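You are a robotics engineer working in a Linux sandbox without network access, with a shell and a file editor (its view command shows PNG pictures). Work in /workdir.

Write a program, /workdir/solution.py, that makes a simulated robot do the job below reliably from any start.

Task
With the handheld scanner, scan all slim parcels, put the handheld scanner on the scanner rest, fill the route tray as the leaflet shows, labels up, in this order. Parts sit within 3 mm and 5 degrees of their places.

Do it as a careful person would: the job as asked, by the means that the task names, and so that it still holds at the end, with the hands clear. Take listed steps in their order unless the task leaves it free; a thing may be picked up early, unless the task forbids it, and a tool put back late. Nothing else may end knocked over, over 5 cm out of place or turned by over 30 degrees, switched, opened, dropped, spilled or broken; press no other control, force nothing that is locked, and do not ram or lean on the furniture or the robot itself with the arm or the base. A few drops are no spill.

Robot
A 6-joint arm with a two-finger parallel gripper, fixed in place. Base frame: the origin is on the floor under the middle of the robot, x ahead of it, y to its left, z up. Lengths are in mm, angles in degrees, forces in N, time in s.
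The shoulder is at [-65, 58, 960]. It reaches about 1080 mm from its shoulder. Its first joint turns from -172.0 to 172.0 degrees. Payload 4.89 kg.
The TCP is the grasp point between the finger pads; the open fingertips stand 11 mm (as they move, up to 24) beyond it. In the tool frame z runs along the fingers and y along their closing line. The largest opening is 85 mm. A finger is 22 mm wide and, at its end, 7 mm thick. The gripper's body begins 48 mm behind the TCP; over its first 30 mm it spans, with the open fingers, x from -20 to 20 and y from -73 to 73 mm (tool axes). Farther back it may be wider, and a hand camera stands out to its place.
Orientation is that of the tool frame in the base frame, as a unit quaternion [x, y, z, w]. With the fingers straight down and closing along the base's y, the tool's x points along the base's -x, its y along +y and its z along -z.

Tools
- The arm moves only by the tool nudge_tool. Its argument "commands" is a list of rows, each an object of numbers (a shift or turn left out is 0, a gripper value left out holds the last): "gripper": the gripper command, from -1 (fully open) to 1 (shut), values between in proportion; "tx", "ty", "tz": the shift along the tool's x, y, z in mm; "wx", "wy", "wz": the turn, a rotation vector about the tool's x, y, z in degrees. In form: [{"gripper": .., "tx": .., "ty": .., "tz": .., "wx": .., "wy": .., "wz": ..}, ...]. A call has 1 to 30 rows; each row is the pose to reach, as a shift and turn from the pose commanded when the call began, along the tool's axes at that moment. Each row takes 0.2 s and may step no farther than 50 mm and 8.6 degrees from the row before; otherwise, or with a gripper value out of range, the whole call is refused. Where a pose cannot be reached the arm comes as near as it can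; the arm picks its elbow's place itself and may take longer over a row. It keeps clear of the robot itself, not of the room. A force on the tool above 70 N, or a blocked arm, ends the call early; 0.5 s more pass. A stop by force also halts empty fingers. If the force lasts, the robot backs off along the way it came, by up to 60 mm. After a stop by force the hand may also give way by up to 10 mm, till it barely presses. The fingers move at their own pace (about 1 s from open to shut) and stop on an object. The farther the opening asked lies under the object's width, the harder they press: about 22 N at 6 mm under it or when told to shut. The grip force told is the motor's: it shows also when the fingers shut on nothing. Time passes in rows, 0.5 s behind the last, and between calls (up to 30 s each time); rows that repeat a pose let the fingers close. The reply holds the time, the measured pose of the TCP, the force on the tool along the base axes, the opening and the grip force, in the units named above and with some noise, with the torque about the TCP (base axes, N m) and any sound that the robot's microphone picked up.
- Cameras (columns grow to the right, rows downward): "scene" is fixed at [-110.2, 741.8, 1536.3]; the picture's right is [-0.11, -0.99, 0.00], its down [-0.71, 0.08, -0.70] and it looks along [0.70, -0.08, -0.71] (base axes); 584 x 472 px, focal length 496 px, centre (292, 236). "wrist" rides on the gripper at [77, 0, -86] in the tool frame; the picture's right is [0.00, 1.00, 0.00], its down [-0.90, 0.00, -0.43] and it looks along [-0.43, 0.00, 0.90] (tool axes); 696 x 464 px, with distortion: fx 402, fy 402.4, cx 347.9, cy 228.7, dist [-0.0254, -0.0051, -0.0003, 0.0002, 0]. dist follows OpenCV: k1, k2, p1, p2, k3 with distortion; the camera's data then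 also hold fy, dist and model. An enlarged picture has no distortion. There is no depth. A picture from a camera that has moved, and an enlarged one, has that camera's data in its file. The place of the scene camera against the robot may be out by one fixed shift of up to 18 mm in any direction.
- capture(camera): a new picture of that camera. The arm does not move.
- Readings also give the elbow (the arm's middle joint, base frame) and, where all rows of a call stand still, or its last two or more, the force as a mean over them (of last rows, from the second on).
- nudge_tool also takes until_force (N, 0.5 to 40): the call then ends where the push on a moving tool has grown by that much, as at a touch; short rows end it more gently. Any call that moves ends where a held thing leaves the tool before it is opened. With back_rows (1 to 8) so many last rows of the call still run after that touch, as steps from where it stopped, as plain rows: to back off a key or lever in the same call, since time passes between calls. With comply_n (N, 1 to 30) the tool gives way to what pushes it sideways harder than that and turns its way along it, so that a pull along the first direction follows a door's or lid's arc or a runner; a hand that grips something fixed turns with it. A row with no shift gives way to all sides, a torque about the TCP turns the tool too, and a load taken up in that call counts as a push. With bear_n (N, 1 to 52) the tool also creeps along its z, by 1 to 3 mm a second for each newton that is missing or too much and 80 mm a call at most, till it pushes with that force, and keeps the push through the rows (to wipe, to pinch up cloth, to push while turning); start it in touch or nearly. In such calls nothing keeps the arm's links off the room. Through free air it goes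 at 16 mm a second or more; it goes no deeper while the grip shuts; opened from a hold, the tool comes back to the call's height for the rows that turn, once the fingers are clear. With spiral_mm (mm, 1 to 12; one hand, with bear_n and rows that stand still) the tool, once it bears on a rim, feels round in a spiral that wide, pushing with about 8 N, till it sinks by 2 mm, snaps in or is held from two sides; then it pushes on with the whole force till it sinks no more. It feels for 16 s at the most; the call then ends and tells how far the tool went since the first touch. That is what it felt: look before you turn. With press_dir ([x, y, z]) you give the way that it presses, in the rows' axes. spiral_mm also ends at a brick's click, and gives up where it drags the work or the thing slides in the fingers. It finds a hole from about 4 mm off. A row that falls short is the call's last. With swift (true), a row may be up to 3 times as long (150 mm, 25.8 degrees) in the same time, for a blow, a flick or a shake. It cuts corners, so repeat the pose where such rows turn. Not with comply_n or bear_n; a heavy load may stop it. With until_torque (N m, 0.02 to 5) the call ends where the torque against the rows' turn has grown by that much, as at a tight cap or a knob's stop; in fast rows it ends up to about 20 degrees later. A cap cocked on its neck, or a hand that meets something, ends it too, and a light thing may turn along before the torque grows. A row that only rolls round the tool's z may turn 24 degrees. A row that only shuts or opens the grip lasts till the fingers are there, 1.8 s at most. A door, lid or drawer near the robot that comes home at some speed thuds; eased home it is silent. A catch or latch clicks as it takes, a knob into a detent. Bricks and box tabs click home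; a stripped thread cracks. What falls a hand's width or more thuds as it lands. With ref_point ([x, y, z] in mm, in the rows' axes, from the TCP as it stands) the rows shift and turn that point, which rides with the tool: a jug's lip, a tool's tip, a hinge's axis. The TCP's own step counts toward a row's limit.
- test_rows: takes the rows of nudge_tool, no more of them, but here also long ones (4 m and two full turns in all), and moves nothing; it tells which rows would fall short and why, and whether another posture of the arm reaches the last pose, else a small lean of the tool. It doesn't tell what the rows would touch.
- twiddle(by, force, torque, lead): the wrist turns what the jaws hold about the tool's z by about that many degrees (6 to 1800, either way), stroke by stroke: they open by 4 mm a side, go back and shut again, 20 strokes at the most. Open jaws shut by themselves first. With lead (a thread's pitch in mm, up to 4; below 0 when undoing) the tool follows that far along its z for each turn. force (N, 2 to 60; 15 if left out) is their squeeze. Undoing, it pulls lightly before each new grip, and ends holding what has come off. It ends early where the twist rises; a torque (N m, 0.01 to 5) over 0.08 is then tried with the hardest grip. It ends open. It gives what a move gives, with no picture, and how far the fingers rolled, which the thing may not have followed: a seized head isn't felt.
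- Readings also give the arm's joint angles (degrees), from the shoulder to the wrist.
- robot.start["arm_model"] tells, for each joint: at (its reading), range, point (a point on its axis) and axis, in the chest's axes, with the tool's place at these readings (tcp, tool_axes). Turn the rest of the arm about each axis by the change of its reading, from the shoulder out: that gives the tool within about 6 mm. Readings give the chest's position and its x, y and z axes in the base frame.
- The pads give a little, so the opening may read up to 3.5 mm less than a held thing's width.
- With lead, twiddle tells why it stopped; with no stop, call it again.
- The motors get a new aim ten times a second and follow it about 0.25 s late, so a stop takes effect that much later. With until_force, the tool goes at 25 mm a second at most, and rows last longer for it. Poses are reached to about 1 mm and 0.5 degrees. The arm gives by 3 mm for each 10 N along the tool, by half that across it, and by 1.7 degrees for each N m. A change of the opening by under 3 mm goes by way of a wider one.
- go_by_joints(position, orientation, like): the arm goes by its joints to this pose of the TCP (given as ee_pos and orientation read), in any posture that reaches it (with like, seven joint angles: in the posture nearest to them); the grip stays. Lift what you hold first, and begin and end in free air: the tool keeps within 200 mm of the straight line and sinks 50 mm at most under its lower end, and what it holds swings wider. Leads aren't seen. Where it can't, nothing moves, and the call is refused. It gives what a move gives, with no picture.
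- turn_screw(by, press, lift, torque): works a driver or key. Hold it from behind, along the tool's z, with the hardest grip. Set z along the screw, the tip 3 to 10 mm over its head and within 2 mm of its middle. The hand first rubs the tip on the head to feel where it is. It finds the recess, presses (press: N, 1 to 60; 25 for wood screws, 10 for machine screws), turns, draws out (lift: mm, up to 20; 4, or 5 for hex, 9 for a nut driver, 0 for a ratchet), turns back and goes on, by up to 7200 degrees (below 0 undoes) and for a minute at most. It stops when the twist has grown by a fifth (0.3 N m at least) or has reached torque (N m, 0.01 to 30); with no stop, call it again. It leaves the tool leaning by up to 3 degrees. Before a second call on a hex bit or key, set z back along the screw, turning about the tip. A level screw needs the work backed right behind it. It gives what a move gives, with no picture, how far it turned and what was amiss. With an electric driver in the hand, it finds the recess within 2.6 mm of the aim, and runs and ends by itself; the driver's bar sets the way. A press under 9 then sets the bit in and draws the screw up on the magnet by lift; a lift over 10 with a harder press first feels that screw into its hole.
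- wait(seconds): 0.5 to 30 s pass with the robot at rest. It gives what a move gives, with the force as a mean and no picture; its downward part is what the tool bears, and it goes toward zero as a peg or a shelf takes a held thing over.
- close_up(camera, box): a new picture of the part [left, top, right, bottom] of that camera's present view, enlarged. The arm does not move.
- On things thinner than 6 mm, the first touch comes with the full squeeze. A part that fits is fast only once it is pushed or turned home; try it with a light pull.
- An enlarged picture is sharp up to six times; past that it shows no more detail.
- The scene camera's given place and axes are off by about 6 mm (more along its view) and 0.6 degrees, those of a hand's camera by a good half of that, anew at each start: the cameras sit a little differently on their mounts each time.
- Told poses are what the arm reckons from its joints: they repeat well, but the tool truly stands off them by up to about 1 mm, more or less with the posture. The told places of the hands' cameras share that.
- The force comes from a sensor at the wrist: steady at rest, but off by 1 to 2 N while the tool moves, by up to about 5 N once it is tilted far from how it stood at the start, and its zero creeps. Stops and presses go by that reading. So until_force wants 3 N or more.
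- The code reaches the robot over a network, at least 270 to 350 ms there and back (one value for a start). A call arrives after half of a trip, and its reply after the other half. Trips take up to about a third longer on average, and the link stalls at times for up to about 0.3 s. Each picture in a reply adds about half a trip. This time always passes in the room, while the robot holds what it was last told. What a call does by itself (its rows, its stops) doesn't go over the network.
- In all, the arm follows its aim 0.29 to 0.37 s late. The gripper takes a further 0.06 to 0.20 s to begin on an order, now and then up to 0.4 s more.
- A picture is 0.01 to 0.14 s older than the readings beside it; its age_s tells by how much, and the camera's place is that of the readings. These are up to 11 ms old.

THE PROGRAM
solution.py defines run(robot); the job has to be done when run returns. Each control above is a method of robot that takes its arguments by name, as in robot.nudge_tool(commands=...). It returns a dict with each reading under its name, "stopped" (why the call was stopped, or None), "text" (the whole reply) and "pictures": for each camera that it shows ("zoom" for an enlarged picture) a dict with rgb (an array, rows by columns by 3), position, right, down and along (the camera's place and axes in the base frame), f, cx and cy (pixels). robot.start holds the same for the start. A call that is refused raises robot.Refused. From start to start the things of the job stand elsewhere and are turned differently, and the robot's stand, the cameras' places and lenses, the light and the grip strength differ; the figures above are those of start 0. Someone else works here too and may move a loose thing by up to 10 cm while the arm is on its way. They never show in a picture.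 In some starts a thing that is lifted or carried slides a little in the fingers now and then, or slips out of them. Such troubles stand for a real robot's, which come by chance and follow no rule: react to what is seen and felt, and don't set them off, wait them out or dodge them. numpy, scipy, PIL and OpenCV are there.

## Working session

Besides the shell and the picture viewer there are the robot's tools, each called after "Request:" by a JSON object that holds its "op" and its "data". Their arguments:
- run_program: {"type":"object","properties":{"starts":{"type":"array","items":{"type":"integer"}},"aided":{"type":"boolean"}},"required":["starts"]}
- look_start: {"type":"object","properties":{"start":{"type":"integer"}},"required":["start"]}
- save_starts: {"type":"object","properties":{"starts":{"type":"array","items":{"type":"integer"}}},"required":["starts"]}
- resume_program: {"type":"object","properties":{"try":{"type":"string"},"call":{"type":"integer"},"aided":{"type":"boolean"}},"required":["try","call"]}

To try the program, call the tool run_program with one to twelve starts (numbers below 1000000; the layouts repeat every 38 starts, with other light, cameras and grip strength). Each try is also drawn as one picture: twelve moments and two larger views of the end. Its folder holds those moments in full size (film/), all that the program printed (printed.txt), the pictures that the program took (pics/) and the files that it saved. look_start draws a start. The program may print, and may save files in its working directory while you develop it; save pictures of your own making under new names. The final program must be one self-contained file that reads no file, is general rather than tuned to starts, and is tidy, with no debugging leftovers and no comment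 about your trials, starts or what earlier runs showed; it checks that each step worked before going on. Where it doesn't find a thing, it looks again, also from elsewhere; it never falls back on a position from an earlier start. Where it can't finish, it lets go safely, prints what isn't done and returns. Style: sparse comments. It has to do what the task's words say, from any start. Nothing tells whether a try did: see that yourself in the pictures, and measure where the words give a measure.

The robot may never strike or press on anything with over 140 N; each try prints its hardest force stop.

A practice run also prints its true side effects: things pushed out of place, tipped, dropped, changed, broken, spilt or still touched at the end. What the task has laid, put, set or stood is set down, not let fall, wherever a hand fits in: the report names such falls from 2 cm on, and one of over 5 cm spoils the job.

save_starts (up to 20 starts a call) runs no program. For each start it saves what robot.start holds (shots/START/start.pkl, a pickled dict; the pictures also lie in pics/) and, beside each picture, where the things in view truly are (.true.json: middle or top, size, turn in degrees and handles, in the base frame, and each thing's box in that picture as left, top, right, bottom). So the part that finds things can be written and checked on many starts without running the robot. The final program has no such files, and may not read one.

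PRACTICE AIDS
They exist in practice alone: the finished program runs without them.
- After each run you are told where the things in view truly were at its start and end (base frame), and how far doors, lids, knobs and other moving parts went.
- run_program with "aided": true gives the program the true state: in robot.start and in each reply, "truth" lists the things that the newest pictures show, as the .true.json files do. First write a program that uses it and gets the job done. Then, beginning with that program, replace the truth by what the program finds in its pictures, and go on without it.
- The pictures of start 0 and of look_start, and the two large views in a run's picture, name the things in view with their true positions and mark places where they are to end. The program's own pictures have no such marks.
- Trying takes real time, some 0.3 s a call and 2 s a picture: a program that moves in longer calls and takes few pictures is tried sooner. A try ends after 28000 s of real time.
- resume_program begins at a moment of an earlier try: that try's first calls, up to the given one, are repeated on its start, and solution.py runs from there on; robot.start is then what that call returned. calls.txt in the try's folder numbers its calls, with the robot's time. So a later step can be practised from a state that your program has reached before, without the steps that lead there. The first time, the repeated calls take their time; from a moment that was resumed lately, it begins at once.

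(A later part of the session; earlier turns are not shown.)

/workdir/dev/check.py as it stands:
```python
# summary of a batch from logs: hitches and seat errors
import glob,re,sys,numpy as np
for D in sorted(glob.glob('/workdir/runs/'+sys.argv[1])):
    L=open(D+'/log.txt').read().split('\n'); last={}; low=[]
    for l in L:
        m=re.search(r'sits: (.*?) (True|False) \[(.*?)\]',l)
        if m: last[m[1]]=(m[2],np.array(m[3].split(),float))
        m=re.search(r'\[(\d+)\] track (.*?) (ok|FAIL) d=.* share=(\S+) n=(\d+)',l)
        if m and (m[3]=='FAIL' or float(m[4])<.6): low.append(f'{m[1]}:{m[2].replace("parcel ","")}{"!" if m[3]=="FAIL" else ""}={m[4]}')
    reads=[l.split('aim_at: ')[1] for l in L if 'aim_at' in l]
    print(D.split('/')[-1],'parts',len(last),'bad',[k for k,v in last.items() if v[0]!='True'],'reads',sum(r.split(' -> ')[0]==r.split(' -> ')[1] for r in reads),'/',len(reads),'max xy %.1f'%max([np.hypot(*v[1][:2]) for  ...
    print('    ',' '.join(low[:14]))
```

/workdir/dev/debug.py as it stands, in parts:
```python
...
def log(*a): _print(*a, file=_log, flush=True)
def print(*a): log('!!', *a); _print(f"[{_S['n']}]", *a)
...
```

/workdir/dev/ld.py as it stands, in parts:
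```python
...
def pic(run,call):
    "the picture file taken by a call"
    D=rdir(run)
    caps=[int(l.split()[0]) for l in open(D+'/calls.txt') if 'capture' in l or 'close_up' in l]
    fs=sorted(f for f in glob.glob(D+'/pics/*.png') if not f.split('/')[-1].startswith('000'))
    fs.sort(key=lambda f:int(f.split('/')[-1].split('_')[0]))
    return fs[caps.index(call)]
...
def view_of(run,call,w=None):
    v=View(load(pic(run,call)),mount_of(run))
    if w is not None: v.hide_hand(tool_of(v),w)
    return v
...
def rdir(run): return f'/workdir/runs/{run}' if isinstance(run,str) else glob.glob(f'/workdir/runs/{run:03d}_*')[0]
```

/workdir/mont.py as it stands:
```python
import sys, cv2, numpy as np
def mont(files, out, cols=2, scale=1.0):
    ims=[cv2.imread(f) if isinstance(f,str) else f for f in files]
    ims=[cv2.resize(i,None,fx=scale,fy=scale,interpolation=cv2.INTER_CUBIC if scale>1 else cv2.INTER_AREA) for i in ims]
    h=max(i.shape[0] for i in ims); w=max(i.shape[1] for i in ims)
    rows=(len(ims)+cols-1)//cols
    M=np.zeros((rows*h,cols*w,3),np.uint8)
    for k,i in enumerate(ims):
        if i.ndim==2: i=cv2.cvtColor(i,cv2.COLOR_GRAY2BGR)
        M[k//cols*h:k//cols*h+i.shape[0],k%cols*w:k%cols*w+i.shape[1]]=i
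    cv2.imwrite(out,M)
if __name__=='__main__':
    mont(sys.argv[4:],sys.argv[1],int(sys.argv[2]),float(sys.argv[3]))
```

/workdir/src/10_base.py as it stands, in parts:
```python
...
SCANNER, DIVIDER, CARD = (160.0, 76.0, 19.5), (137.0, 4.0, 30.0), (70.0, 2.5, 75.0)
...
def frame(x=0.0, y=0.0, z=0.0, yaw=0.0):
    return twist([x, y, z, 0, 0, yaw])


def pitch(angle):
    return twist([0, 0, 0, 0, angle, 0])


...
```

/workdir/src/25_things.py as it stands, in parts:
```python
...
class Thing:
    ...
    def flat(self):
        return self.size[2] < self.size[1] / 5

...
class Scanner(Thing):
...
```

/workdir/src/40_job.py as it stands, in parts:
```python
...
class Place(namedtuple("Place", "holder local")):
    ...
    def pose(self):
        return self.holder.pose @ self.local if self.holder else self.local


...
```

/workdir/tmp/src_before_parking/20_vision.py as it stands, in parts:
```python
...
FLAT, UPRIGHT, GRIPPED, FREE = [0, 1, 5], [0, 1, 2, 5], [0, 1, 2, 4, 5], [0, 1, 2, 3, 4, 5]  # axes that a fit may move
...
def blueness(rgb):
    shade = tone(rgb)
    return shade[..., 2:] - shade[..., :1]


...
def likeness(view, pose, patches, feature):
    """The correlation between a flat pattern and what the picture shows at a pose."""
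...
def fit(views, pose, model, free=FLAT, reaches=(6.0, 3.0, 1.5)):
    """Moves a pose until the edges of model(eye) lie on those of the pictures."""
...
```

Request:
{"op": "run_program", "data": {"starts": [47,48,49,50,51,52,53,57], "aided": true}}

```text
start 47: the program ran to its end; ended at 911 s after 467 calls; force stops 0; side effects: none; picture: runs/042_start47/film.png
truly, at the start (base frame, mm): handheld scanner middle [798.0, 184.0, 820.0], turned -51.0 degrees; scanner rest top [798.0, 185.0, 810.0], turned -51.0 degrees; slim parcel middle [350.0, 672.0, 783.0], turned -46.0 degrees; slim parcel middle [379.0, 900.0, 780.0], turned -51.0 degrees; slim parcel middle [415.0, 729.0, 785.0], turned 129.0 degrees; slim parcel middle [250.0, 787.0, 781.0], turned -52.0 degrees; slim parcel middle [480.0, 786.0, 782.0], turned -47.0 degrees; slim parcel middle [315.0, 843.0, 784.0], turned 134.0 degrees; white divider middle [654.0, 262.0, 774.0], turned -51.0 degrees; white divider middle [686.0, 287.0, 774.0], turned -51.0 degrees; white divider middle [717.0, 312.0, 774.0], turned -51.0 degrees; white divider middle [748.0, 337.0, 774.0], turned -51.0 degrees; orange route card middle [779.0, 362.0, 796.0], turned -51.0 degrees; front scan key middle [752.0, 147.0, 829.0], slid to -0.0 (shut 0.0, open 1.0); right scan key middle [830.0, 163.0, 820.0], slid to -0.0 (shut 0.0, open 1.0)
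truly, at the end (base frame, mm): handheld scanner middle [798.0, 185.0, 820.0], turned -51.0 degrees; scanner rest top [798.0, 185.0, 810.0], turned -51.0 degrees; slim parcel middle [602.0, 649.0, 785.0], turned -49.0 degrees; slim parcel middle [544.0, 599.0, 782.0], turned -48.0 degrees; slim parcel middle [487.0, 547.0, 787.0], turned -49.0 degrees; slim parcel middle [696.0, 541.0, 783.0], turned -48.0 degrees; slim parcel middle [638.0, 490.0, 784.0], turned -48.0 degrees; slim parcel middle [582.0, 440.0, 786.0], turned -49.0 degrees; white divider middle [572.0, 623.0, 771.0], turned -49.0 degrees; white divider middle [515.0, 573.0, 771.0], turned -49.0 degrees; white divider middle [667.0, 515.0, 771.0], turned -49.0 degrees; white divider middle [610.0, 464.0, 771.0], turned -49.0 degrees; orange route card middle [681.0, 624.0, 799.0], turned -49.0 degrees; front scan key middle [752.0, 148.0, 829.0], slid to -0.0 (shut 0.0, open 1.0); left scan key middle [784.0, 222.0, 820.0], slid to -0.0 (shut 0.0, open 1.0); wooden parts stand middle [754.0, 265.0, 780.0], turned -51.0 degrees
truly, parts that move: front scan key slides from 0 (shut) to 1 (open) mm: -0 at the start, -0 to -0 on the way, -0 at the end; right scan key slides from 0 (shut) to 1 (open) mm: -0 at the start, -0 to 1.2 on the way, -0 at the end; left scan key slides from 0 (shut) to 1 (open) mm: -0 at the start, -0 to 1.2 on the way, -0 at the end; scanner power key slides from 0 (shut) to 1 (open) mm: -0 at the start, -0 to -0 on the way, -0 at the end

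start 48: the program ran to its end; ended at 1011 s after 505 calls; force stops 0; side effects: none; picture: runs/042_start48/film.png
truly, at the start (base frame, mm): handheld scanner middle [895.0, 185.0, 820.0], turned -48.0 degrees; scanner rest top [895.0, 186.0, 810.0], turned -48.0 degrees; slim parcel middle [421.0, 672.0, 783.0], turned -46.0 degrees; slim parcel middle [450.0, 900.0, 780.0], turned -51.0 degrees; slim parcel middle [486.0, 729.0, 785.0], turned 129.0 degrees; slim parcel middle [321.0, 787.0, 781.0], turned -52.0 degrees; slim parcel middle [550.0, 786.0, 782.0], turned -47.0 degrees; slim parcel middle [385.0, 843.0, 784.0], turned 134.0 degrees; white divider middle [747.0, 254.0, 774.0], turned -48.0 degrees; white divider middle [777.0, 281.0, 774.0], turned -48.0 degrees; white divider middle [807.0, 308.0, 774.0], turned -48.0 degrees; white divider middle [836.0, 335.0, 774.0], turned -48.0 degrees; orange route card middle [866.0, 362.0, 796.0], turned -48.0 degrees
truly, at the end (base frame, mm): handheld scanner middle [894.0, 186.0, 820.0], turned -47.0 degrees; scanner rest top [895.0, 185.0, 810.0], turned -48.0 degrees; slim parcel middle [671.0, 649.0, 785.0], turned -49.0 degrees; slim parcel middle [613.0, 597.0, 782.0], turned 131.0 degrees; slim parcel middle [556.0, 548.0, 787.0], turned -49.0 degrees; slim parcel middle [766.0, 541.0, 783.0], turned -48.0 degrees; slim parcel middle [709.0, 489.0, 784.0], turned -48.0 degrees; slim parcel middle [652.0, 440.0, 786.0], turned -49.0 degrees; white divider middle [642.0, 623.0, 771.0], turned -48.0 degrees; white divider middle [585.0, 573.0, 771.0], turned -49.0 degrees; white divider middle [737.0, 515.0, 771.0], turned -49.0 degrees; white divider middle [680.0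, 465.0, 771.0], turned -49.0 degrees; orange route card middle [750.0, 623.0, 799.0], turned -49.0 degrees; front scan key middle [851.0, 146.0, 829.0], slid to -0.0 (shut 0.0, open 1.0); left scan key middle [878.0, 221.0, 820.0], slid to -0.0 (shut 0.0, open 1.0); wooden parts stand middle [847.0, 263.0, 780.0], turned -48.0 degrees
truly, parts that move: front scan key slides from 0 (shut) to 1 (open) mm: -0 at the start, -0 to -0 on the way, -0 at the end; left scan key slides from 0 (shut) to 1 (open) mm: -0 at the start, -0 to 1.3 on the way, -0 at the end; right scan key slides from 0 (shut) to 1 (open) mm: -0 at the start, -0 to 1.3 on the way, -0 at the end; scanner power key slides from 0 (shut) to 1 (open) mm: -0 at the start, -0 to -0 on the way, -0 at the end
[122] scanner: the arm stopped short (stopped in row 9: the held thing left the tool; the commanded pose is now the measured one)
[172] scanner: it met something on the way down

start 49: the program ran to its end; ended at 1027 s after 509 calls; force stops 0; side effects: none; picture: runs/042_start49/film.png
truly, at the start (base frame, mm): handheld scanner middle [857.0, 57.0, 820.0], turned -54.0 degrees; scanner rest top [857.0, 57.0, 810.0], turned -54.0 degrees; slim parcel middle [386.0, 567.0, 783.0], turned -46.0 degrees; slim parcel middle [414.0, 794.0, 780.0], turned -51.0 degrees; slim parcel middle [450.0, 623.0, 785.0], turned 129.0 degrees; slim parcel middle [285.0, 681.0, 781.0], turned -52.0 degrees; slim parcel middle [515.0, 680.0, 782.0], turned -47.0 degrees; slim parcel middle [350.0, 737.0, 784.0], turned 134.0 degrees; white divider middle [718.0, 141.0, 774.0], turned -54.0 degrees; white divider middle [750.0, 165.0, 774.0], turned -54.0 degrees; white divider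 middle [782.0, 188.0, 774.0], turned -54.0 degrees; white divider middle [815.0, 212.0, 774.0], turned -54.0 degrees; orange route card middle [847.0, 236.0, 796.0], turned -54.0 degrees; front scan key middle [809.0, 22.0, 829.0], slid to -0.0 (shut 0.0, open 1.0); left scan key middle [845.0, 94.0, 820.0], slid to -0.0 (shut 0.0, open 1.0); wooden parts stand middle [818.0, 140.0, 780.0], turned -54.0 degrees
truly, at the end (base frame, mm): handheld scanner middle [857.0, 58.0, 820.0], turned -54.0 degrees; scanner rest top [857.0, 57.0, 810.0], turned -54.0 degrees; slim parcel middle [636.0, 542.0, 785.0], turned -49.0 degrees; slim parcel middle [578.0, 492.0, 782.0], turned -49.0 degrees; slim parcel middle [521.0, 442.0, 787.0], turned -49.0 degrees; slim parcel middle [730.0, 435.0, 783.0], turned -49.0 degrees; slim parcel middle [673.0, 384.0, 784.0], turned -49.0 degrees; slim parcel middle [616.0, 333.0, 786.0], turned -49.0 degrees; white divider middle [607.0, 517.0, 771.0], turned -49.0 degrees; white divider middle [549.0, 467.0, 771.0], turned -49.0 degrees; white divider middle [701.0, 409.0, 771.0], turned -49.0 degrees; white divider middle [645.0, 359.0, 771.0], turned -49.0 degrees; orange route card middle [715.0, 517.0, 800.0], turned -49.0 degrees; front scan key middle [810.0, 23.0, 829.0], slid to -0.0 (shut 0.0, open 1.0); left scan key middle [845.0, 95.0, 820.0], slid to -0.0 (shut 0.0, open 1.0); wooden parts stand middle [818.0, 140.0, 780.0], turned -54.0 degrees
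truly, parts that move: front scan key slides from 0 (shut) to 1 (open) mm: -0 at the start, -0 to -0 on the way, -0 at the end; left scan key slides from 0 (shut) to 1 (open) mm: -0 at the start, -0 to 1.3 on the way, -0 at the end; right scan key slides from 0 (shut) to 1 (open) mm: -0 at the start, -0 to 1.3 on the way, -0 at the end; scanner power key slides from 0 (shut) to 1 (open) mm: -0 at the start, -0 to -0 on the way, -0 at the end
[217] divider 1: the arm stopped short (stopped in row 7: the held thing left the tool; the commanded pose is now the measured one)
[258] divider 2: the arm stopped short (stopped in row 8: the held thing left the tool; the commanded pose is now the measured one)
[411] parcel K-14: the arm stopped short (stopped in row 8: the held thing left the tool; the commanded pose is now the measured one)

start 50: the program ran to its end; ended at 1024 s after 515 calls; force stops 0; side effects: none; picture: runs/042_start50/film.png
truly, at the start (base frame, mm): handheld scanner middle [903.0, 191.0, 820.0], turned -46.0 degrees; scanner rest top [903.0, 192.0, 810.0], turned -46.0 degrees; slim parcel middle [367.0, 624.0, 779.0], turned 132.0 degrees; slim parcel middle [450.0, 900.0, 780.0], turned -51.0 degrees; slim parcel middle [467.0, 709.0, 785.0], turned -60.0 degrees; slim parcel middle [321.0, 787.0, 781.0], turned -52.0 degrees; slim parcel middle [550.0, 786.0, 782.0], turned -47.0 degrees; slim parcel middle [385.0, 843.0, 784.0], turned 134.0 degrees; white divider middle [753.0, 255.0, 774.0], turned -46.0 degrees; white divider middle [782.0, 283.0, 774.0], turned -46.0 degrees; white divider middle [810.0, 311.0, 774.0], turned -46.0 degrees; white divider middle [839.0, 339.0, 774.0], turned -46.0 degrees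; orange route card middle [868.0, 367.0, 796.0], turned -46.0 degrees
truly, at the end (base frame, mm): handheld scanner middle [904.0, 194.0, 820.0], turned -46.0 degrees; scanner rest top [905.0, 194.0, 810.0], turned -46.0 degrees; slim parcel middle [672.0, 648.0, 785.0], turned -49.0 degrees; slim parcel middle [614.0, 597.0, 782.0], turned 131.0 degrees; slim parcel middle [557.0, 548.0, 787.0], turned -48.0 degrees; slim parcel middle [767.0, 540.0, 783.0], turned -48.0 degrees; slim parcel middle [709.0, 490.0, 784.0], turned -48.0 degrees; slim parcel middle [652.0, 440.0, 786.0], turned -48.0 degrees; white divider middle [643.0, 623.0, 771.0], turned -49.0 degrees; white divider middle [585.0, 573.0, 771.0], turned -49.0 degrees; white divider middle [738.0, 515.0, 771.0], turned -49.0 degrees; white divider middle [680.0, 464.0, 771.0], turned -49.0 degrees; orange route card middle [750.0, 623.0, 799.0], turned -49.0 degrees; front scan key middle [861.0, 154.0, 829.0], slid to -0.0 (shut 0.0, open 1.0); left scan key middle [887.0, 230.0, 820.0], slid to -0.0 (shut 0.0, open 1.0); wooden parts stand middle [855.0, 271.0, 780.0], turned -46.0 degrees
truly, parts that move: front scan key slides from 0 (shut) to 1 (open) mm: -0 at the start, -0 to -0 on the way, -0 at the end; left scan key slides from 0 (shut) to 1 (open) mm: -0 at the start, -0 to 1.3 on the way, -0 at the end; right scan key slides from 0 (shut) to 1 (open) mm: -0 at the start, -0 to 1.3 on the way, -0 at the end; scanner power key slides from 0 (shut) to 1 (open) mm: -0 at the start, -0 to -0 on the way, -0 at the end
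[164] scanner: the fingers did not get round it
[324] route card: the way down is blocked
[460] parcel M-18: the fingers did not get round it

start 51: the program ran to its end; ended at 914 s after 475 calls; force stops 0; side effects: none; picture: runs/042_start51/film.png
truly, at the start (base frame, mm): handheld scanner middle [817.0, 129.0, 820.0], turned -49.0 degrees; scanner rest top [817.0, 129.0, 810.0], turned -49.0 degrees; slim parcel middle [350.0, 602.0, 783.0], turned -46.0 degrees; slim parcel middle [379.0, 829.0, 780.0], turned -51.0 degrees; slim parcel middle [415.0, 658.0, 785.0], turned 129.0 degrees; slim parcel middle [250.0, 716.0, 781.0], turned -52.0 degrees; slim parcel middle [480.0, 715.0, 782.0], turned -47.0 degrees; slim parcel middle [315.0, 773.0, 784.0], turned 134.0 degrees; white divider middle [670.0, 200.0, 774.0], turned -49.0 degrees; white divider middle [700.0, 226.0, 774.0], turned -49.0 degrees; white divider middle [730.0, 253.0, 774.0], turned -49.0 degrees; white divider middle [760.0, 279.0, 774.0], turned -49.0 degrees; orange route card middle [790.0, 306.0, 796.0], turned -49.0 degrees; grey inbound tray middle [365.0, 716.0, 756.0], turned -49.0 degrees
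truly, at the end (base frame, mm): handheld scanner middle [816.0, 130.0, 820.0], turned -48.0 degrees; scanner rest top [816.0, 129.0, 810.0], turned -48.0 degrees; slim parcel middle [600.0, 577.0, 785.0], turned -49.0 degrees; slim parcel middle [543.0, 526.0, 782.0], turned -49.0 degrees; slim parcel middle [486.0, 477.0, 787.0], turned -49.0 degrees; slim parcel middle [696.0, 468.0, 783.0], turned -49.0 degrees; slim parcel middle [638.0, 418.0, 784.0], turned -48.0 degrees; slim parcel middle [581.0, 368.0, 786.0], turned -49.0 degrees; white divider middle [572.0, 551.0, 771.0], turned -49.0 degrees; white divider middle [514.0, 502.0, 771.0], turned -49.0 degrees; white divider middle [667.0, 444.0, 771.0], turned -49.0 degrees; white divider middle [608.0, 394.0, 771.0], turned -49.0 degrees; orange route card middle [683.0, 554.0, 799.0], turned -49.0 degrees; front scan key middle [772.0, 90.0, 829.0], slid to -0.0 (shut 0.0, open 1.0); left scan key middle [800.0, 165.0, 820.0], slid to -0.0 (shut 0.0, open 1.0); wooden parts stand middle [769.0, 207.0, 780.0], turned -48.0 degrees
truly, parts that move: front scan key slides from 0 (shut) to 1 (open) mm: -0 at the start, -0 to -0 on the way, -0 at the end; left scan key slides from 0 (shut) to 1 (open) mm: -0 at the start, -0 to 1.3 on the way, -0 at the end; right scan key slides from 0 (shut) to 1 (open) mm: -0 at the start, -0 to 1.3 on the way, -0 at the end; scanner power key slides from 0 (shut) to 1 (open) mm: -0 at the start, -0 to -0 on the way, -0 at the end
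[192] scanner: the arm stopped short (stopped in row 6: the held thing left the tool; the commanded pose is now the measured one)

start 52: the program ran to its end; ended at 1002 s after 489 calls; force stops 0; side effects: none; picture: runs/042_start52/film.png
truly, at the start (base frame, mm): handheld scanner middle [962.0, 35.0, 820.0], turned -49.0 degrees; scanner rest top [962.0, 35.0, 810.0], turned -49.0 degrees; slim parcel middle [456.0, 567.0, 783.0], turned -46.0 degrees; slim parcel middle [485.0, 794.0, 780.0], turned -51.0 degrees; slim parcel middle [521.0, 623.0, 785.0], turned 129.0 degrees; slim parcel middle [356.0, 681.0, 781.0], turned -52.0 degrees; slim parcel middle [585.0, 680.0, 782.0], turned -47.0 degrees; slim parcel middle [420.0, 738.0, 784.0], turned 134.0 degrees; white divider middle [816.0, 107.0, 774.0], turned -49.0 degrees; white divider middle [846.0, 133.0, 774.0], turned -49.0 degrees; white divider middle [876.0, 159.0, 774.0], turned -49.0 degrees; white divider middle [906.0, 186.0, 774.0], turned -49.0 degrees; orange route card middle [936.0, 212.0, 796.0], turned -49.0 degrees; front scan key middle [917.0, -4.0, 829.0], slid to -0.0 (shut 0.0, open 1.0); blue route tray middle [700.0, 441.0, 768.0], turned -49.0 degrees
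truly, at the end (base frame, mm): handheld scanner middle [962.0, 35.0, 820.0], turned -48.0 degrees; scanner rest top [962.0, 35.0, 810.0], turned -49.0 degrees; slim parcel middle [706.0, 542.0, 785.0], turned -49.0 degrees; slim parcel middle [650.0, 492.0, 782.0], turned -49.0 degrees; slim parcel middle [592.0, 441.0, 787.0], turned -49.0 degrees; slim parcel middle [801.0, 436.0, 783.0], turned -48.0 degrees; slim parcel middle [744.0, 384.0, 784.0], turned -49.0 degrees; slim parcel middle [687.0, 334.0, 786.0], turned -48.0 degrees; white divider middle [678.0, 517.0, 771.0], turned -49.0 degrees; white divider middle [772.0, 409.0, 771.0], turned -49.0 degrees; white divider middle [715.0, 358.0, 771.0], turned -49.0 degrees; orange route card middle [788.0, 517.0, 799.0], turned -49.0 degrees; front scan key middle [918.0, -4.0, 829.0], slid to -0.0 (shut 0.0, open 1.0); left scan key middle [946.0, 71.0, 820.0], slid to -0.0 (shut 0.0, open 1.0); right scan key middle [996.0, 15.0, 820.0], slid to -0.0 (shut 0.0, open 1.0); wooden parts stand middle [915.0, 114.0, 780.0], turned -49.0 degrees
truly, parts that move: front scan key slides from 0 (shut) to 1 (open) mm: -0 at the start, -0 to -0 on the way, -0 at the end; right scan key slides from 0 (shut) to 1 (open) mm: -0 at the start, -0 to 1.2 on the way, -0 at the end; left scan key slides from 0 (shut) to 1 (open) mm: -0 at the start, -0 to 1.2 on the way, -0 at the end; scanner power key slides from 0 (shut) to 1 (open) mm: -0 at the start, -0 to -0 on the way, -0 at the end
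[164] scanner: the arm stopped short (stopped in row 6: the held thing left the tool; the commanded pose is now the measured one)
[460] parcel M-05: the fingers did not get round it

start 53: the program ran to its end; ended at 1025 s after 505 calls; force stops 0; side effects: none; picture: runs/042_start53/film.png
truly, at the start (base frame, mm): handheld scanner middle [921.0, 121.0, 820.0], turned -54.0 degrees; scanner rest top [921.0, 122.0, 810.0], turned -54.0 degrees; slim parcel middle [456.0, 637.0, 783.0], turned -46.0 degrees; slim parcel middle [485.0, 865.0, 780.0], turned -51.0 degrees; slim parcel middle [521.0, 694.0, 785.0], turned 129.0 degrees; slim parcel middle [356.0, 751.0, 781.0], turned -52.0 degrees; slim parcel middle [586.0, 751.0, 782.0], turned -47.0 degrees; slim parcel middle [421.0, 808.0, 784.0], turned 134.0 degrees; white divider middle [782.0, 206.0, 774.0], turned -54.0 degrees; white divider middle [814.0, 229.0, 774.0], turned -54.0 degrees; white divider middle [846.0, 253.0, 774.0], turned -54.0 degrees; white divider middle [879.0, 276.0, 774.0], turned -54.0 degrees; orange route card middle [911.0, 300.0, 796.0], turned -54.0 degrees
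truly, at the end (base frame, mm): handheld scanner middle [921.0, 122.0, 820.0], turned -54.0 degrees; scanner rest top [921.0, 121.0, 810.0], turned -54.0 degrees; slim parcel middle [706.0, 613.0, 785.0], turned -48.0 degrees; slim parcel middle [648.0, 563.0, 782.0], turned 131.0 degrees; slim parcel middle [593.0, 512.0, 787.0], turned -49.0 degrees; slim parcel middle [801.0, 506.0, 783.0], turned -48.0 degrees; slim parcel middle [744.0, 454.0, 784.0], turned -48.0 degrees; slim parcel middle [688.0, 404.0, 786.0], turned -49.0 degrees; white divider middle [678.0, 587.0, 771.0], turned -49.0 degrees; white divider middle [620.0, 537.0, 771.0], turned -49.0 degrees; white divider middle [773.0, 479.0, 771.0], turned -49.0 degrees; white divider middle [715.0, 430.0, 771.0], turned -49.0 degrees; orange route card middle [786.0, 588.0, 799.0], turned -49.0 degrees; front scan key middle [874.0, 86.0, 829.0], slid to -0.0 (shut 0.0, open 1.0); left scan key middle [909.0, 159.0, 820.0], slid to -0.0 (shut 0.0, open 1.0); wooden parts stand middle [881.0, 204.0, 780.0], turned -54.0 degrees
truly, parts that move: front scan key slides from 0 (shut) to 1 (open) mm: -0 at the start, -0 to -0 on the way, -0 at the end; left scan key slides from 0 (shut) to 1 (open) mm: -0 at the start, -0 to 1.3 on the way, -0 at the end; right scan key slides from 0 (shut) to 1 (open) mm: -0 at the start, -0 to 1.3 on the way, -0 at the end; scanner power key slides from 0 (shut) to 1 (open) mm: -0 at the start, -0 to -0 on the way, -0 at the end
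[124] scanner: the arm stopped short (stopped in row 6: the held thing left the tool; the commanded pose is now the measured one)
[380] parcel K-22: the arm stopped short (stopped in row 8: the held thing left the tool; the commanded pose is now the measured one)

start 57: the program ran to its end; ended at 891 s after 470 calls; force stops 0; side effects: none; picture: runs/042_start57/film.png
truly, at the start (base frame, mm): handheld scanner middle [888.0, 128.0, 820.0], turned -50.0 degrees; scanner rest top [888.0, 128.0, 810.0], turned -50.0 degrees; slim parcel middle [421.0, 602.0, 783.0], turned -46.0 degrees; slim parcel middle [450.0, 829.0, 780.0], turned -51.0 degrees; slim parcel middle [486.0, 658.0, 785.0], turned 129.0 degrees; slim parcel middle [321.0, 716.0, 781.0], turned -52.0 degrees; slim parcel middle [550.0, 715.0, 782.0], turned -47.0 degrees; slim parcel middle [385.0, 773.0, 784.0], turned 134.0 degrees; white divider middle [743.0, 203.0, 774.0], turned -50.0 degrees; white divider middle [774.0, 228.0, 774.0], turned -50.0 degrees; white divider middle [804.0, 254.0, 774.0], turned -50.0 degrees; white divider middle [835.0, 280.0, 774.0], turned -50.0 degrees; orange route card middle [866.0, 306.0, 796.0], turned -50.0 degrees; grey inbound tray middle [436.0, 716.0, 756.0], turned -49.0 degrees
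truly, at the end (base frame, mm): handheld scanner middle [888.0, 128.0, 820.0], turned -50.0 degrees; scanner rest top [888.0, 129.0, 810.0], turned -50.0 degrees; slim parcel middle [671.0, 578.0, 785.0], turned -48.0 degrees; slim parcel middle [614.0, 527.0, 782.0], turned -49.0 degrees; slim parcel middle [557.0, 477.0, 787.0], turned -49.0 degrees; slim parcel middle [766.0, 470.0, 783.0], turned -48.0 degrees; slim parcel middle [709.0, 419.0, 784.0], turned -49.0 degrees; slim parcel middle [653.0, 369.0, 786.0], turned -48.0 degrees; white divider middle [642.0, 553.0, 771.0], turned -49.0 degrees; white divider middle [585.0, 502.0, 771.0], turned -48.0 degrees; white divider middle [737.0, 445.0, 771.0], turned -49.0 degrees; white divider middle [681.0, 394.0, 771.0], turned -49.0 degrees; orange route card middle [751.0, 552.0, 799.0], turned -49.0 degrees; front scan key middle [843.0, 91.0, 829.0], slid to -0.0 (shut 0.0, open 1.0); left scan key middle [874.0, 165.0, 820.0], slid to -0.0 (shut 0.0, open 1.0); wooden parts stand middle [843.0, 208.0, 780.0], turned -50.0 degrees
truly, parts that move: front scan key slides from 0 (shut) to 1 (open) mm: -0 at the start, -0 to -0 on the way, -0 at the end; left scan key slides from 0 (shut) to 1 (open) mm: -0 at the start, -0 to 1.3 on the way, -0 at the end; right scan key slides from 0 (shut) to 1 (open) mm: -0 at the start, -0 to 1.3 on the way, -0 at the end; scanner power key slides from 0 (shut) to 1 (open) mm: -0 at the start, -0 to -0 on the way, -0 at the end
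```

```bash
cd /workdir; python3 dev/check.py '042_*'; ls tmp/*leaf* tmp/*.png | head -40; grep -h "choose: parcel K-22" runs/042_start{48,50,53}/log.txt
```

```text
042_start47 parts 12 bad [] reads 6 / 6 max xy 1.6
     91:route tray=0.52 131:route tray=0.53 153:route tray=0.45 176:route tray=0.51 311:route card!=0.00 314:route card!=0.00 347:route tray=0.43 369:route tray=0.56 429:route tray=0.59
042_start48 parts 12 bad [] reads 6 / 6 max xy 1.6
     22:stand=0.48 31:route tray=0.50 44:route tray=0.51 57:route tray=0.59 154:route tray=0.47 337:route tray=0.58 356:route card!=0.00 359:route card!=0.00
042_start49 parts 12 bad [] reads 6 / 6 max xy 1.7
     22:stand=0.55 34:route tray=0.50 45:route tray=0.41 59:route tray=0.46 82:route tray=0.43 105:route tray=0.45 129:route tray=0.47 150:route tray=0.45 174:route tray=0.43 347:route card!=0.00 350:route card!=0.00
042_start50 parts 12 bad [] reads 6 / 6 max xy 1.6
     39:route tray=0.52 64:route tray=0.51 80:route tray=0.56 104:route tray=0.49 125:route tray=0.51 148:route tray=0.59 156:route tray=0.47 163:scanner!=1.00 184:route tray=0.54 206:stand=0.50 321:route card!=0.00 351:route card!=0.00 354:route card!=0.00 454:route tray=0.57
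042_start51 parts 12 bad [] reads 6 / 6 max xy 0.6
     56:route tray=0.47 81:route tray=0.46 104:route tray=0.44 126:route tray=0.57 150:route tray=0.45 158:route tray=0.55 174:route tray=0.42 212:stand=0.53 301:route tray=0.57 327:route card!=0.00 330:route card!=0.00 425:route tray=0.38 445:route tray=0.59
042_start52 parts 12 bad [] reads 6 / 6 max xy 2.0
     22:stand=0.55 34:route tray=0.50 42:route tray=0.52 61:route tray=0.45 85:route tray=0.58 91:route tray=0.48 105:route tray=0.59 124:route tray=0.49 327:route card!=0.00 331:route card!=0.00 445:route tray=0.44 477:route tray=0.53 483:route tray=0.42
042_start53 parts 12 bad [] reads 6 / 6 max xy 1.8
     146:route tray=0.50 193:route tray=0.52 334:route card!=0.00 337:route card!=0.00 401:route tray=0.58 424:route tray=0.53 453:route tray=0.48 499:route tray=0.59
042_start57 parts 12 bad [] reads 6 / 6 max xy 1.3
     40:route tray=0.52 57:route tray=0.56 81:route tray=0.57 151:route tray=0.56 175:route tray=0.48 198:stand=0.50 316:route card!=0.00 319:route card!=0.00 431:M-18=0.57 431:route tray=0.56
tmp/a.png
tmp/b.png
tmp/m.png
tmp/m1.png
  [390 t=763] choose: parcel K-22 grip [11.9  -1.19  9.26] z [-0.57  0.06 -0.82] x -0.8 place [-72.   0.  52.   0.   0. 180.]
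  [384 t=747] choose: parcel K-22 grip [11.9  -1.19  9.26] z [-0.57  0.06 -0.82] x -0.8 place [-72.   0.  52.   0.   0. 180.]
  [370 t=734] choose: parcel K-22 grip [ 8.44 -1.32  9.38] z [-0.41  0.06 -0.91] x -0.9 place [-72.   0.  52.   0.   0. 180.]
  [385 t=766] choose: parcel K-22 grip [ 8.44 -1.32  9.38] z [-0.41  0.06 -0.91] x -0.9 place [-72.   0.  52.   0.   0. 180.]ls: cannot access 'tmp/*leaf*': No such file or directory
```

```bash
cd /workdir && cat > tmp/a.py <<'EOF'
exec(open('/workdir/dev/ld.py').read())
# leaflet as seen from the wrist in early experiment runs: pick pictures with most white/blue in view near the leaflet
for f in sorted(glob.glob('runs/00[2-6]*/pics/*zoom*.png'))[:40]: print(f)
EOF
python3 tmp/a.py
```

```text
runs/002_start0/pics/001_zoom.png
runs/002_start0/pics/002_zoom.png
runs/002_start0/pics/003_zoom.png
runs/002_start0/pics/004_zoom.png
runs/002_start0/pics/005_zoom.png
runs/002_start0/pics/006_zoom.png
runs/002_start0/pics/007_zoom.png
runs/002_start0/pics/008_zoom.png
runs/004_start0/pics/001_zoom.png
runs/004_start0/pics/011_zoom.png
runs/004_start0/pics/015_zoom.png
runs/004_start0/pics/016_zoom.png
runs/004_start0/pics/019_zoom.png
runs/004_start0/pics/024_zoom.png
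runs/005_start0/pics/008_zoom.png
runs/005_start0/pics/020_zoom.png
runs/006_start0/pics/010_zoom.png
```

```bash
cd /workdir && python3 - <<'EOF'
import cv2,numpy as np
ims=[cv2.imread(f'runs/002_start0/pics/00{i}_zoom.png') for i in range(1,9)]
ims=[cv2.resize(i,(400,330),interpolation=cv2.INTER_AREA) for i in ims]
cv2.imwrite('tmp/m.png',np.vstack([np.hstack(ims[:4]),np.hstack(ims[4:])]))
EOF
```

```text
(no output)
```

View /workdir/tmp/m.png

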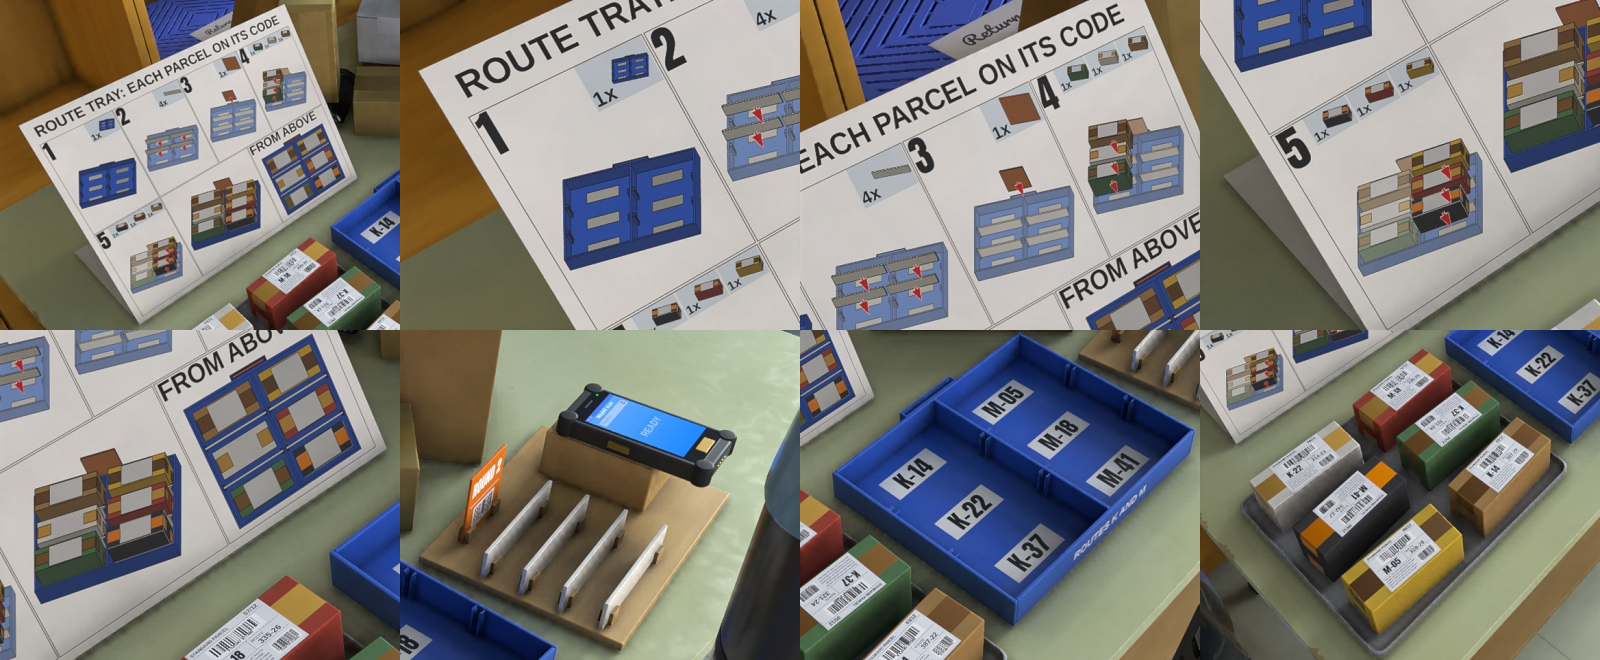

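```bash
cd /workdir && ./lg 042_start48 164 180 | cut -c1-180; echo; ./lg 042_start50 155 166 | cut -c1-180; echo; ./lg 042_start50 316 352 | cut -c1-180; echo; ./lg 042_start50 450 466 | cut -c1-180; echo; ./lg 042_start52 450 464 | cut -c1-180
```

```text
 [165] feel step 5.0 left [0.11 0.49 0.03] F=[-1.4 0.8 -3.5] w=75.2
 [166] track scanner ok d=[ 0.4 -0.02 0.07 0. -0.03 0.06] share=1.00 n=64 at [628.81 580.16 844.96 131.25]
 [166] track route tray ok d=[ 0.11 -0.27 0. 0. -0. -0. ] share=0.69 n=108 at [660.61 543.91 756. -48.7 ]
 [170 t=337] STOP row 11: touch F=[-1.1 0.4 -3.3] at [621.5 587.8 801. ] w=75.2
 [170] feel step 5.0 left [-0.28 -0.39 2.66] F=[-1.1 0.4 -3.3] w=75.2
!! scanner: it met something on the way down
 [173] shut w=75.2 f=35.6
 [174] track scanner ok d=[ 0.35 0.01 -4.64 -0. -4.25 -0.03] share=1.00 n=66 at [630.12 579. 840.26 131.6 ]
 [176] track scanner ok d=[ 0.01 0. -0. -0. -0.02 0. ] share=1.00 n=66 at [629.02 579.08 844.83 131.17]
 [176] track route tray ok d=[ 0.2 0.26 0. 0. -0. -0. ] share=0.68 n=116 at [660.94 543.93 756. -48.7 ]
 [179] feel step 5.0 left [ 0.08 -0.11 -0.39] F=[-1.4 0.1 -3.1] w=75.2
 [180 t=352] STOP row 6: touch F=[-1.3 0.5 -3.6] at [622.8 588. 797.5] w=75.2
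 [180] feel step 2.0 left [-4.48 5.66 29.26] F=[-1.3 0.5 -3.6] w=75.2

 [156] track route tray ok d=[-0.13 1. 0. 0. -0. 0.06] share=0.47 n=166 at [661.79 544.24 756. -48.52]
 [156] track scanner ok d=[-1.03 -0.12 -0.15 -0. -0. 0.03] share=1.00 n=105 at [631.1 579.12 794.78 131.51]
 [156 t=300] choose: scanner grip [10.24 0. 1.11] z [ 0.57 -0. -0.82] x 0.8 place [-47.5 -0. 38.65 -23.03 0. 178.52]
 [158] track route tray ok d=[ 0.15 -0.68 0. 0. -0. -0.01] share=0.60 n=177 at [661.38 543.67 756. -48.53]
 [158] track scanner ok d=[-0.24 -0.14 0.33 0. -0. 0.03] share=1.00 n=78 at [630.9 578.55 795.16 131.53]
 [162] feel step 5.0 left [-0.05 0.53 0.06] F=[ 0.9 -0.4 1.4] w=85.2
 [163] track scanner FAIL d=[ 0.28 -0.26 0. -0. -0. 0. ] share=1.00 n=66 at [630.92 578.93 795.09 131.53]
!! scanner: the fingers did not get round it
 [166] track route tray ok d=[ 0.04 -0.74 0. 0. -0. -0.04] share=0.90 n=545 at [660.85 543.16 756. -48.57]

 [317] feel step 5.0 left [-0.03 0.46 0.04] F=[-1. 0.4 1.7] w=13.2
 [318] track route card ok d=[ 0.02 -0.24 0. 0. -0. 0.18] share=1.00 n=27 at [867.8 366.38 833.28 -45.5 ]
 [319] shut w=2.8 f=31.9
 [323 t=626] STOP row 10: touch F=[-0.2 0.3 1.6] at [742.3 625.3 872.9] w=2.4
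 [323] feel step 5.0 left [-0.88 -0.83 3.5 ] F=[-0.2 0.3 1.6] w=2.4
!! route card: the way down is blocked
 [325] shut w=2.4 f=32.8
 [327] feel step 5.0 left [-0.39 -0.27 -0.01] F=[-0.7 -0.2 1.5] w=2.4
 [331 t=644] STOP row 14: touch F=[-0.1 -0.7 1.7] at [863. 372.3 847.7] w=2.4
 [331] feel step 2.0 left [ 0.21 0.43 55.79] F=[-0.1 -0.7 1.7] w=2.4
 [332 t=645] STOP row 5: touch F=[-0.7 0.1 2.2] at [863.1 372.7 847.5] w=2.4
 [332] feel step 2.0 left [ 0.31 0.83 55.59] F=[-0.7 0.1 2.2] w=2.4
 [336] track stand ok d=[-0.67 -0.28 0. 0. 0. -2.15] share=0.98 n=295 at [852.01 267.82 758. -45.68]
 [340] two route card True share=0.91 n=102 score=93 mid [869.47 366.36 796.92] yaw -45 up [0.01 0.07 1. ] flat False
 [340 t=661] choose: route card grip [ 8.34 0. -11.32] z [-0.34 0. -0.94] x -0.9 place [ 0. 116.29 79.79 5. 0. 0. ]
 [343] track stand ok d=[ 0.4 0.24 0. 0. -0. 0.03] share=0.64 n=100 at [852.46 267.71 758. -45.65]
 [343] track route card ok d=[-0.59 0.85 -1.62 -0. -0. 0.02] share=0.90 n=25 at [868.13 365.61 832.77 -45.36]
 [347] feel step 5.0 left [ 0.6 0.11 -0.12] F=[0.9 0.1 1. ] w=14.0
 [348] track route card ok d=[-0.3 -0.02 0. -0. 0. -0.01] share=0.86 n=24 at [867.91 365.81 832.76 -45.38]
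 [349] shut w=2.8 f=31.6

 [450] feel step 5.0 left [0.16 0.26 0.26] F=[ 0.3 -0.4 -0.4] w=52.8
 [451 t=891] STOP row 5: touch F=[0. 0.4 1.6] at [651.2 440.2 823.9] w=52.8
 [451] feel step 2.0 left [ 0.16 0.36 30.46] F=[0. 0.4 1.6] w=52.8
 [454] track route tray ok d=[ 0.21 0.14 0. 0. -0. 0.04] share=0.57 n=318 at [660.79 543.35 756. -48.52]
 [454] track parcel M-41 ok d=[-0.35 0.43 1.57 0. -0. 0.2 ] share=1.00 n=124 at [651.63 439.62 817.57 -48.32]
 [454 t=895] sits: parcel M-41 True [-0.35 0.43 1.57 0. -0. 0.2 ]
 [454 t=895] choose: parcel M-18 grip [-0. -1.45 -1.3 ] z [ 0. 0.07 -1. ] x -1.0 place [ 72. 0. 56. 0. 0. 180.]
 [457] track parcel M-18 ok d=[ 0.8 2.3 -2.35 0. -0. -0.1 ] share=1.00 n=128 at [550.08 785.94 810.96 -46.56]
 [459 t=908] STOP row 13: touch F=[0.6 0.3 2.9] at [549.2 785. 829.3] w=66.4
 [459] feel step 5.0 left [ 0.17 0.06 19.65] F=[0.6 0.3 2.9] w=66.4
!! parcel M-18: the fingers did not get round it
 [463] track parcel M-18 ok d=[ 0.17 -2.52 2.38 0. -0. 2.4 ] share=1.00 n=128 at [467.22 787.21 812.38 -46.12]
 [463] track parcel M-05 ok d=[ 0.34 0.12 -1.08 0. -0. -0.02] share=1.00 n=124 at [320.84 785.09 809.64 -51.57]
 [463 t=916] choose: parcel M-18 grip [-0. 1.45 -1.3 ] z [ 0. -0.07 -1. ] x -1.0 place [72. 0. 56. 0. 0. 0.]
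 [466] track parcel M-18 ok d=[-0.62 1.5 -1.6 0. -0. 0.01] share=1.00 n=128 at [467.87 788.69 810.78 -46.11]

 [451] track route tray ok d=[ 0.12 -0.02 0. 0. -0. -0.08] share=0.69 n=336 at [696.87 437.04 756. -48.73]
 [451] track parcel M-18 ok d=[-0.35 -0.03 1.5 0. -0. -0.02] share=1.00 n=128 at [744.11 383.18 813.5 -48.74]
 [451 t=914] sits: parcel M-18 True [-0.35 -0.03 1.5 0. -0. -0.02]
 [451 t=914] choose: parcel M-05 grip [-0. 0. 4.35] z [ 0. 0. -1.] x -1.0 place [72. 76. 54. 0. 0. 0.]
 [455] track parcel M-05 ok d=[-1.25 0.52 -3.13 0. -0. 0.08] share=1.00 n=124 at [356.04 680.11 808.98 -51.58]
 [459 t=933] STOP row 15: touch F=[-0.5 -0.5 1. ] at [356.7 680.4 824.4] w=68.3
 [459] feel step 5.0 left [ 0.66 0.29 11.07] F=[-0.5 -0.5 1. ] w=68.3
!! parcel M-05: the fingers did not get round it
 [462] track parcel M-05 ok d=[-0.39 -1.43 5.26 0. -0. -0.7 ] share=1.00 n=124 at [411.9 687.07 813.26 -49.43]
 [462 t=940] choose: parcel M-05 grip [-0. 0. 4.35] z [ 0. 0. -1.] x -1.0 place [72. 76. 54. 0. 0. 0.]
```

```bash
cd /workdir && cat > tmp/a.py <<'EOF'
exec(open('/workdir/dev/ld.py').read())
for run,call,p in (('042_start50',163,(630.92,578.93,795.09,131.53)),):
    v=view_of(run,call,85); s=Scanner('s',SCANNER); pose=fit([v],frame(*p)@pitch(14.7),s.edges,FREE).pose
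    for way in (pose,pose@frame(5.2,yaw=180)):
        rgb,seen=v.flat(way@frame(-59,0,1.5),3,9,1.0); print(seen.mean(),np.median(blueness(rgb)), [likeness(v,way,s.pattern,f) for f in (tone,blueness)])
mont([pic('042_start50',163),pic('042_start50',318),pic('042_start50',321),pic('042_start50',351)],'tmp/m.png',2,0.9)
EOF
python3 tmp/a.py
```

```text
0.0 0.7437177 [np.float32(0.9369375), np.float32(0.5534548)]
1.0 0.12852192 [np.float32(0.83668447), np.float32(0.31553504)]
```

View /workdir/tmp/m.png

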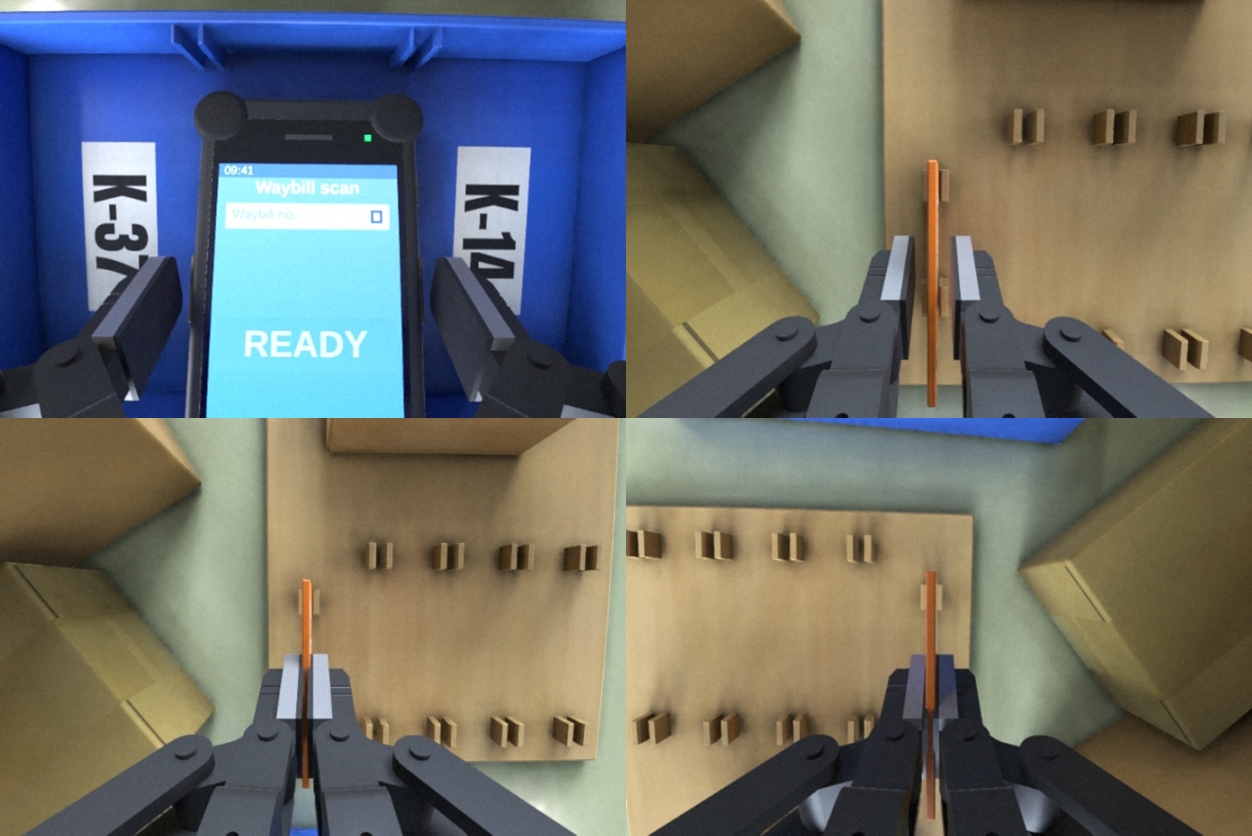

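```bash
cd /workdir && cat > tmp/a.py <<'EOF'
exec(open('/workdir/dev/ld.py').read())
import re
for run in sorted(glob.glob('runs/04[012]_*')):
    run=run.split('/')[1]; out=[]
    for l in open(rdir(run)+'/log.txt'):
        m=re.match(r'\s*\[(\d+)\] track scanner ok .* share=(\S+) n=(\d+) at \[(.*)\]',l)
        if not m: continue
        call=int(m[1]); p=[float(x) for x in m[4].split()]
        try: v=view_of(run,call,76)
        except Exception: continue
        s=Scanner('s',SCANNER)
        f=max([fit([v],frame(*p)@pitch(a),s.edges,GRIPPED,(3,1.5)) for a in (0,15,50)],key=lambda f:f.score)
        if f.share<.85: continue
        sc,seen=v.flat(f.pose,44,26,2.0); rgb,ks=v.flat(f.pose@frame(-59,0,1.5),3,9,1.0)
        out.append([likeness(v,f.pose,s.pattern,tone),likeness(v,f.pose,s.pattern,blueness),np.median(blueness(sc[seen])),-np.median(blueness(rgb)) if ks.all() else 9])
        if len(out)>16: break
    o=np.array(out); print(run,len(o),o.min(0))
EOF
python3 tmp/a.py
```

```text
040_start38 17 [0.83 0.85 0.91 0.84]
040_start43 17 [0.83 0.82 0.92 0.69]
041_start39 17 [0.83 0.84 0.9  0.87]
041_start40 17 [0.88 0.88 0.93 0.73]
041_start41 17 [0.86 0.81 0.71 0.78]
041_start44 17 [0.84 0.76 0.68 0.64]
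041_start45 17 [0.85 0.89 1.01 0.7 ]
041_start46 17 [0.85 0.86 0.94 0.69]
042_start47 17 [0.84 0.85 0.71 0.91]
042_start48 17 [0.84 0.86 0.97 0.73]
042_start49 17 [0.86 0.84 0.79 0.76]
042_start50 17 [0.83 0.66 0.59 0.78]
042_start51 17 [0.85 0.79 0.81 0.74]
042_start52 17 [0.83 0.86 0.94 0.71]
042_start53 17 [0.85 0.86 0.98 0.68]
042_start57 17 [0.86 0.79 0.78 0.74]
```

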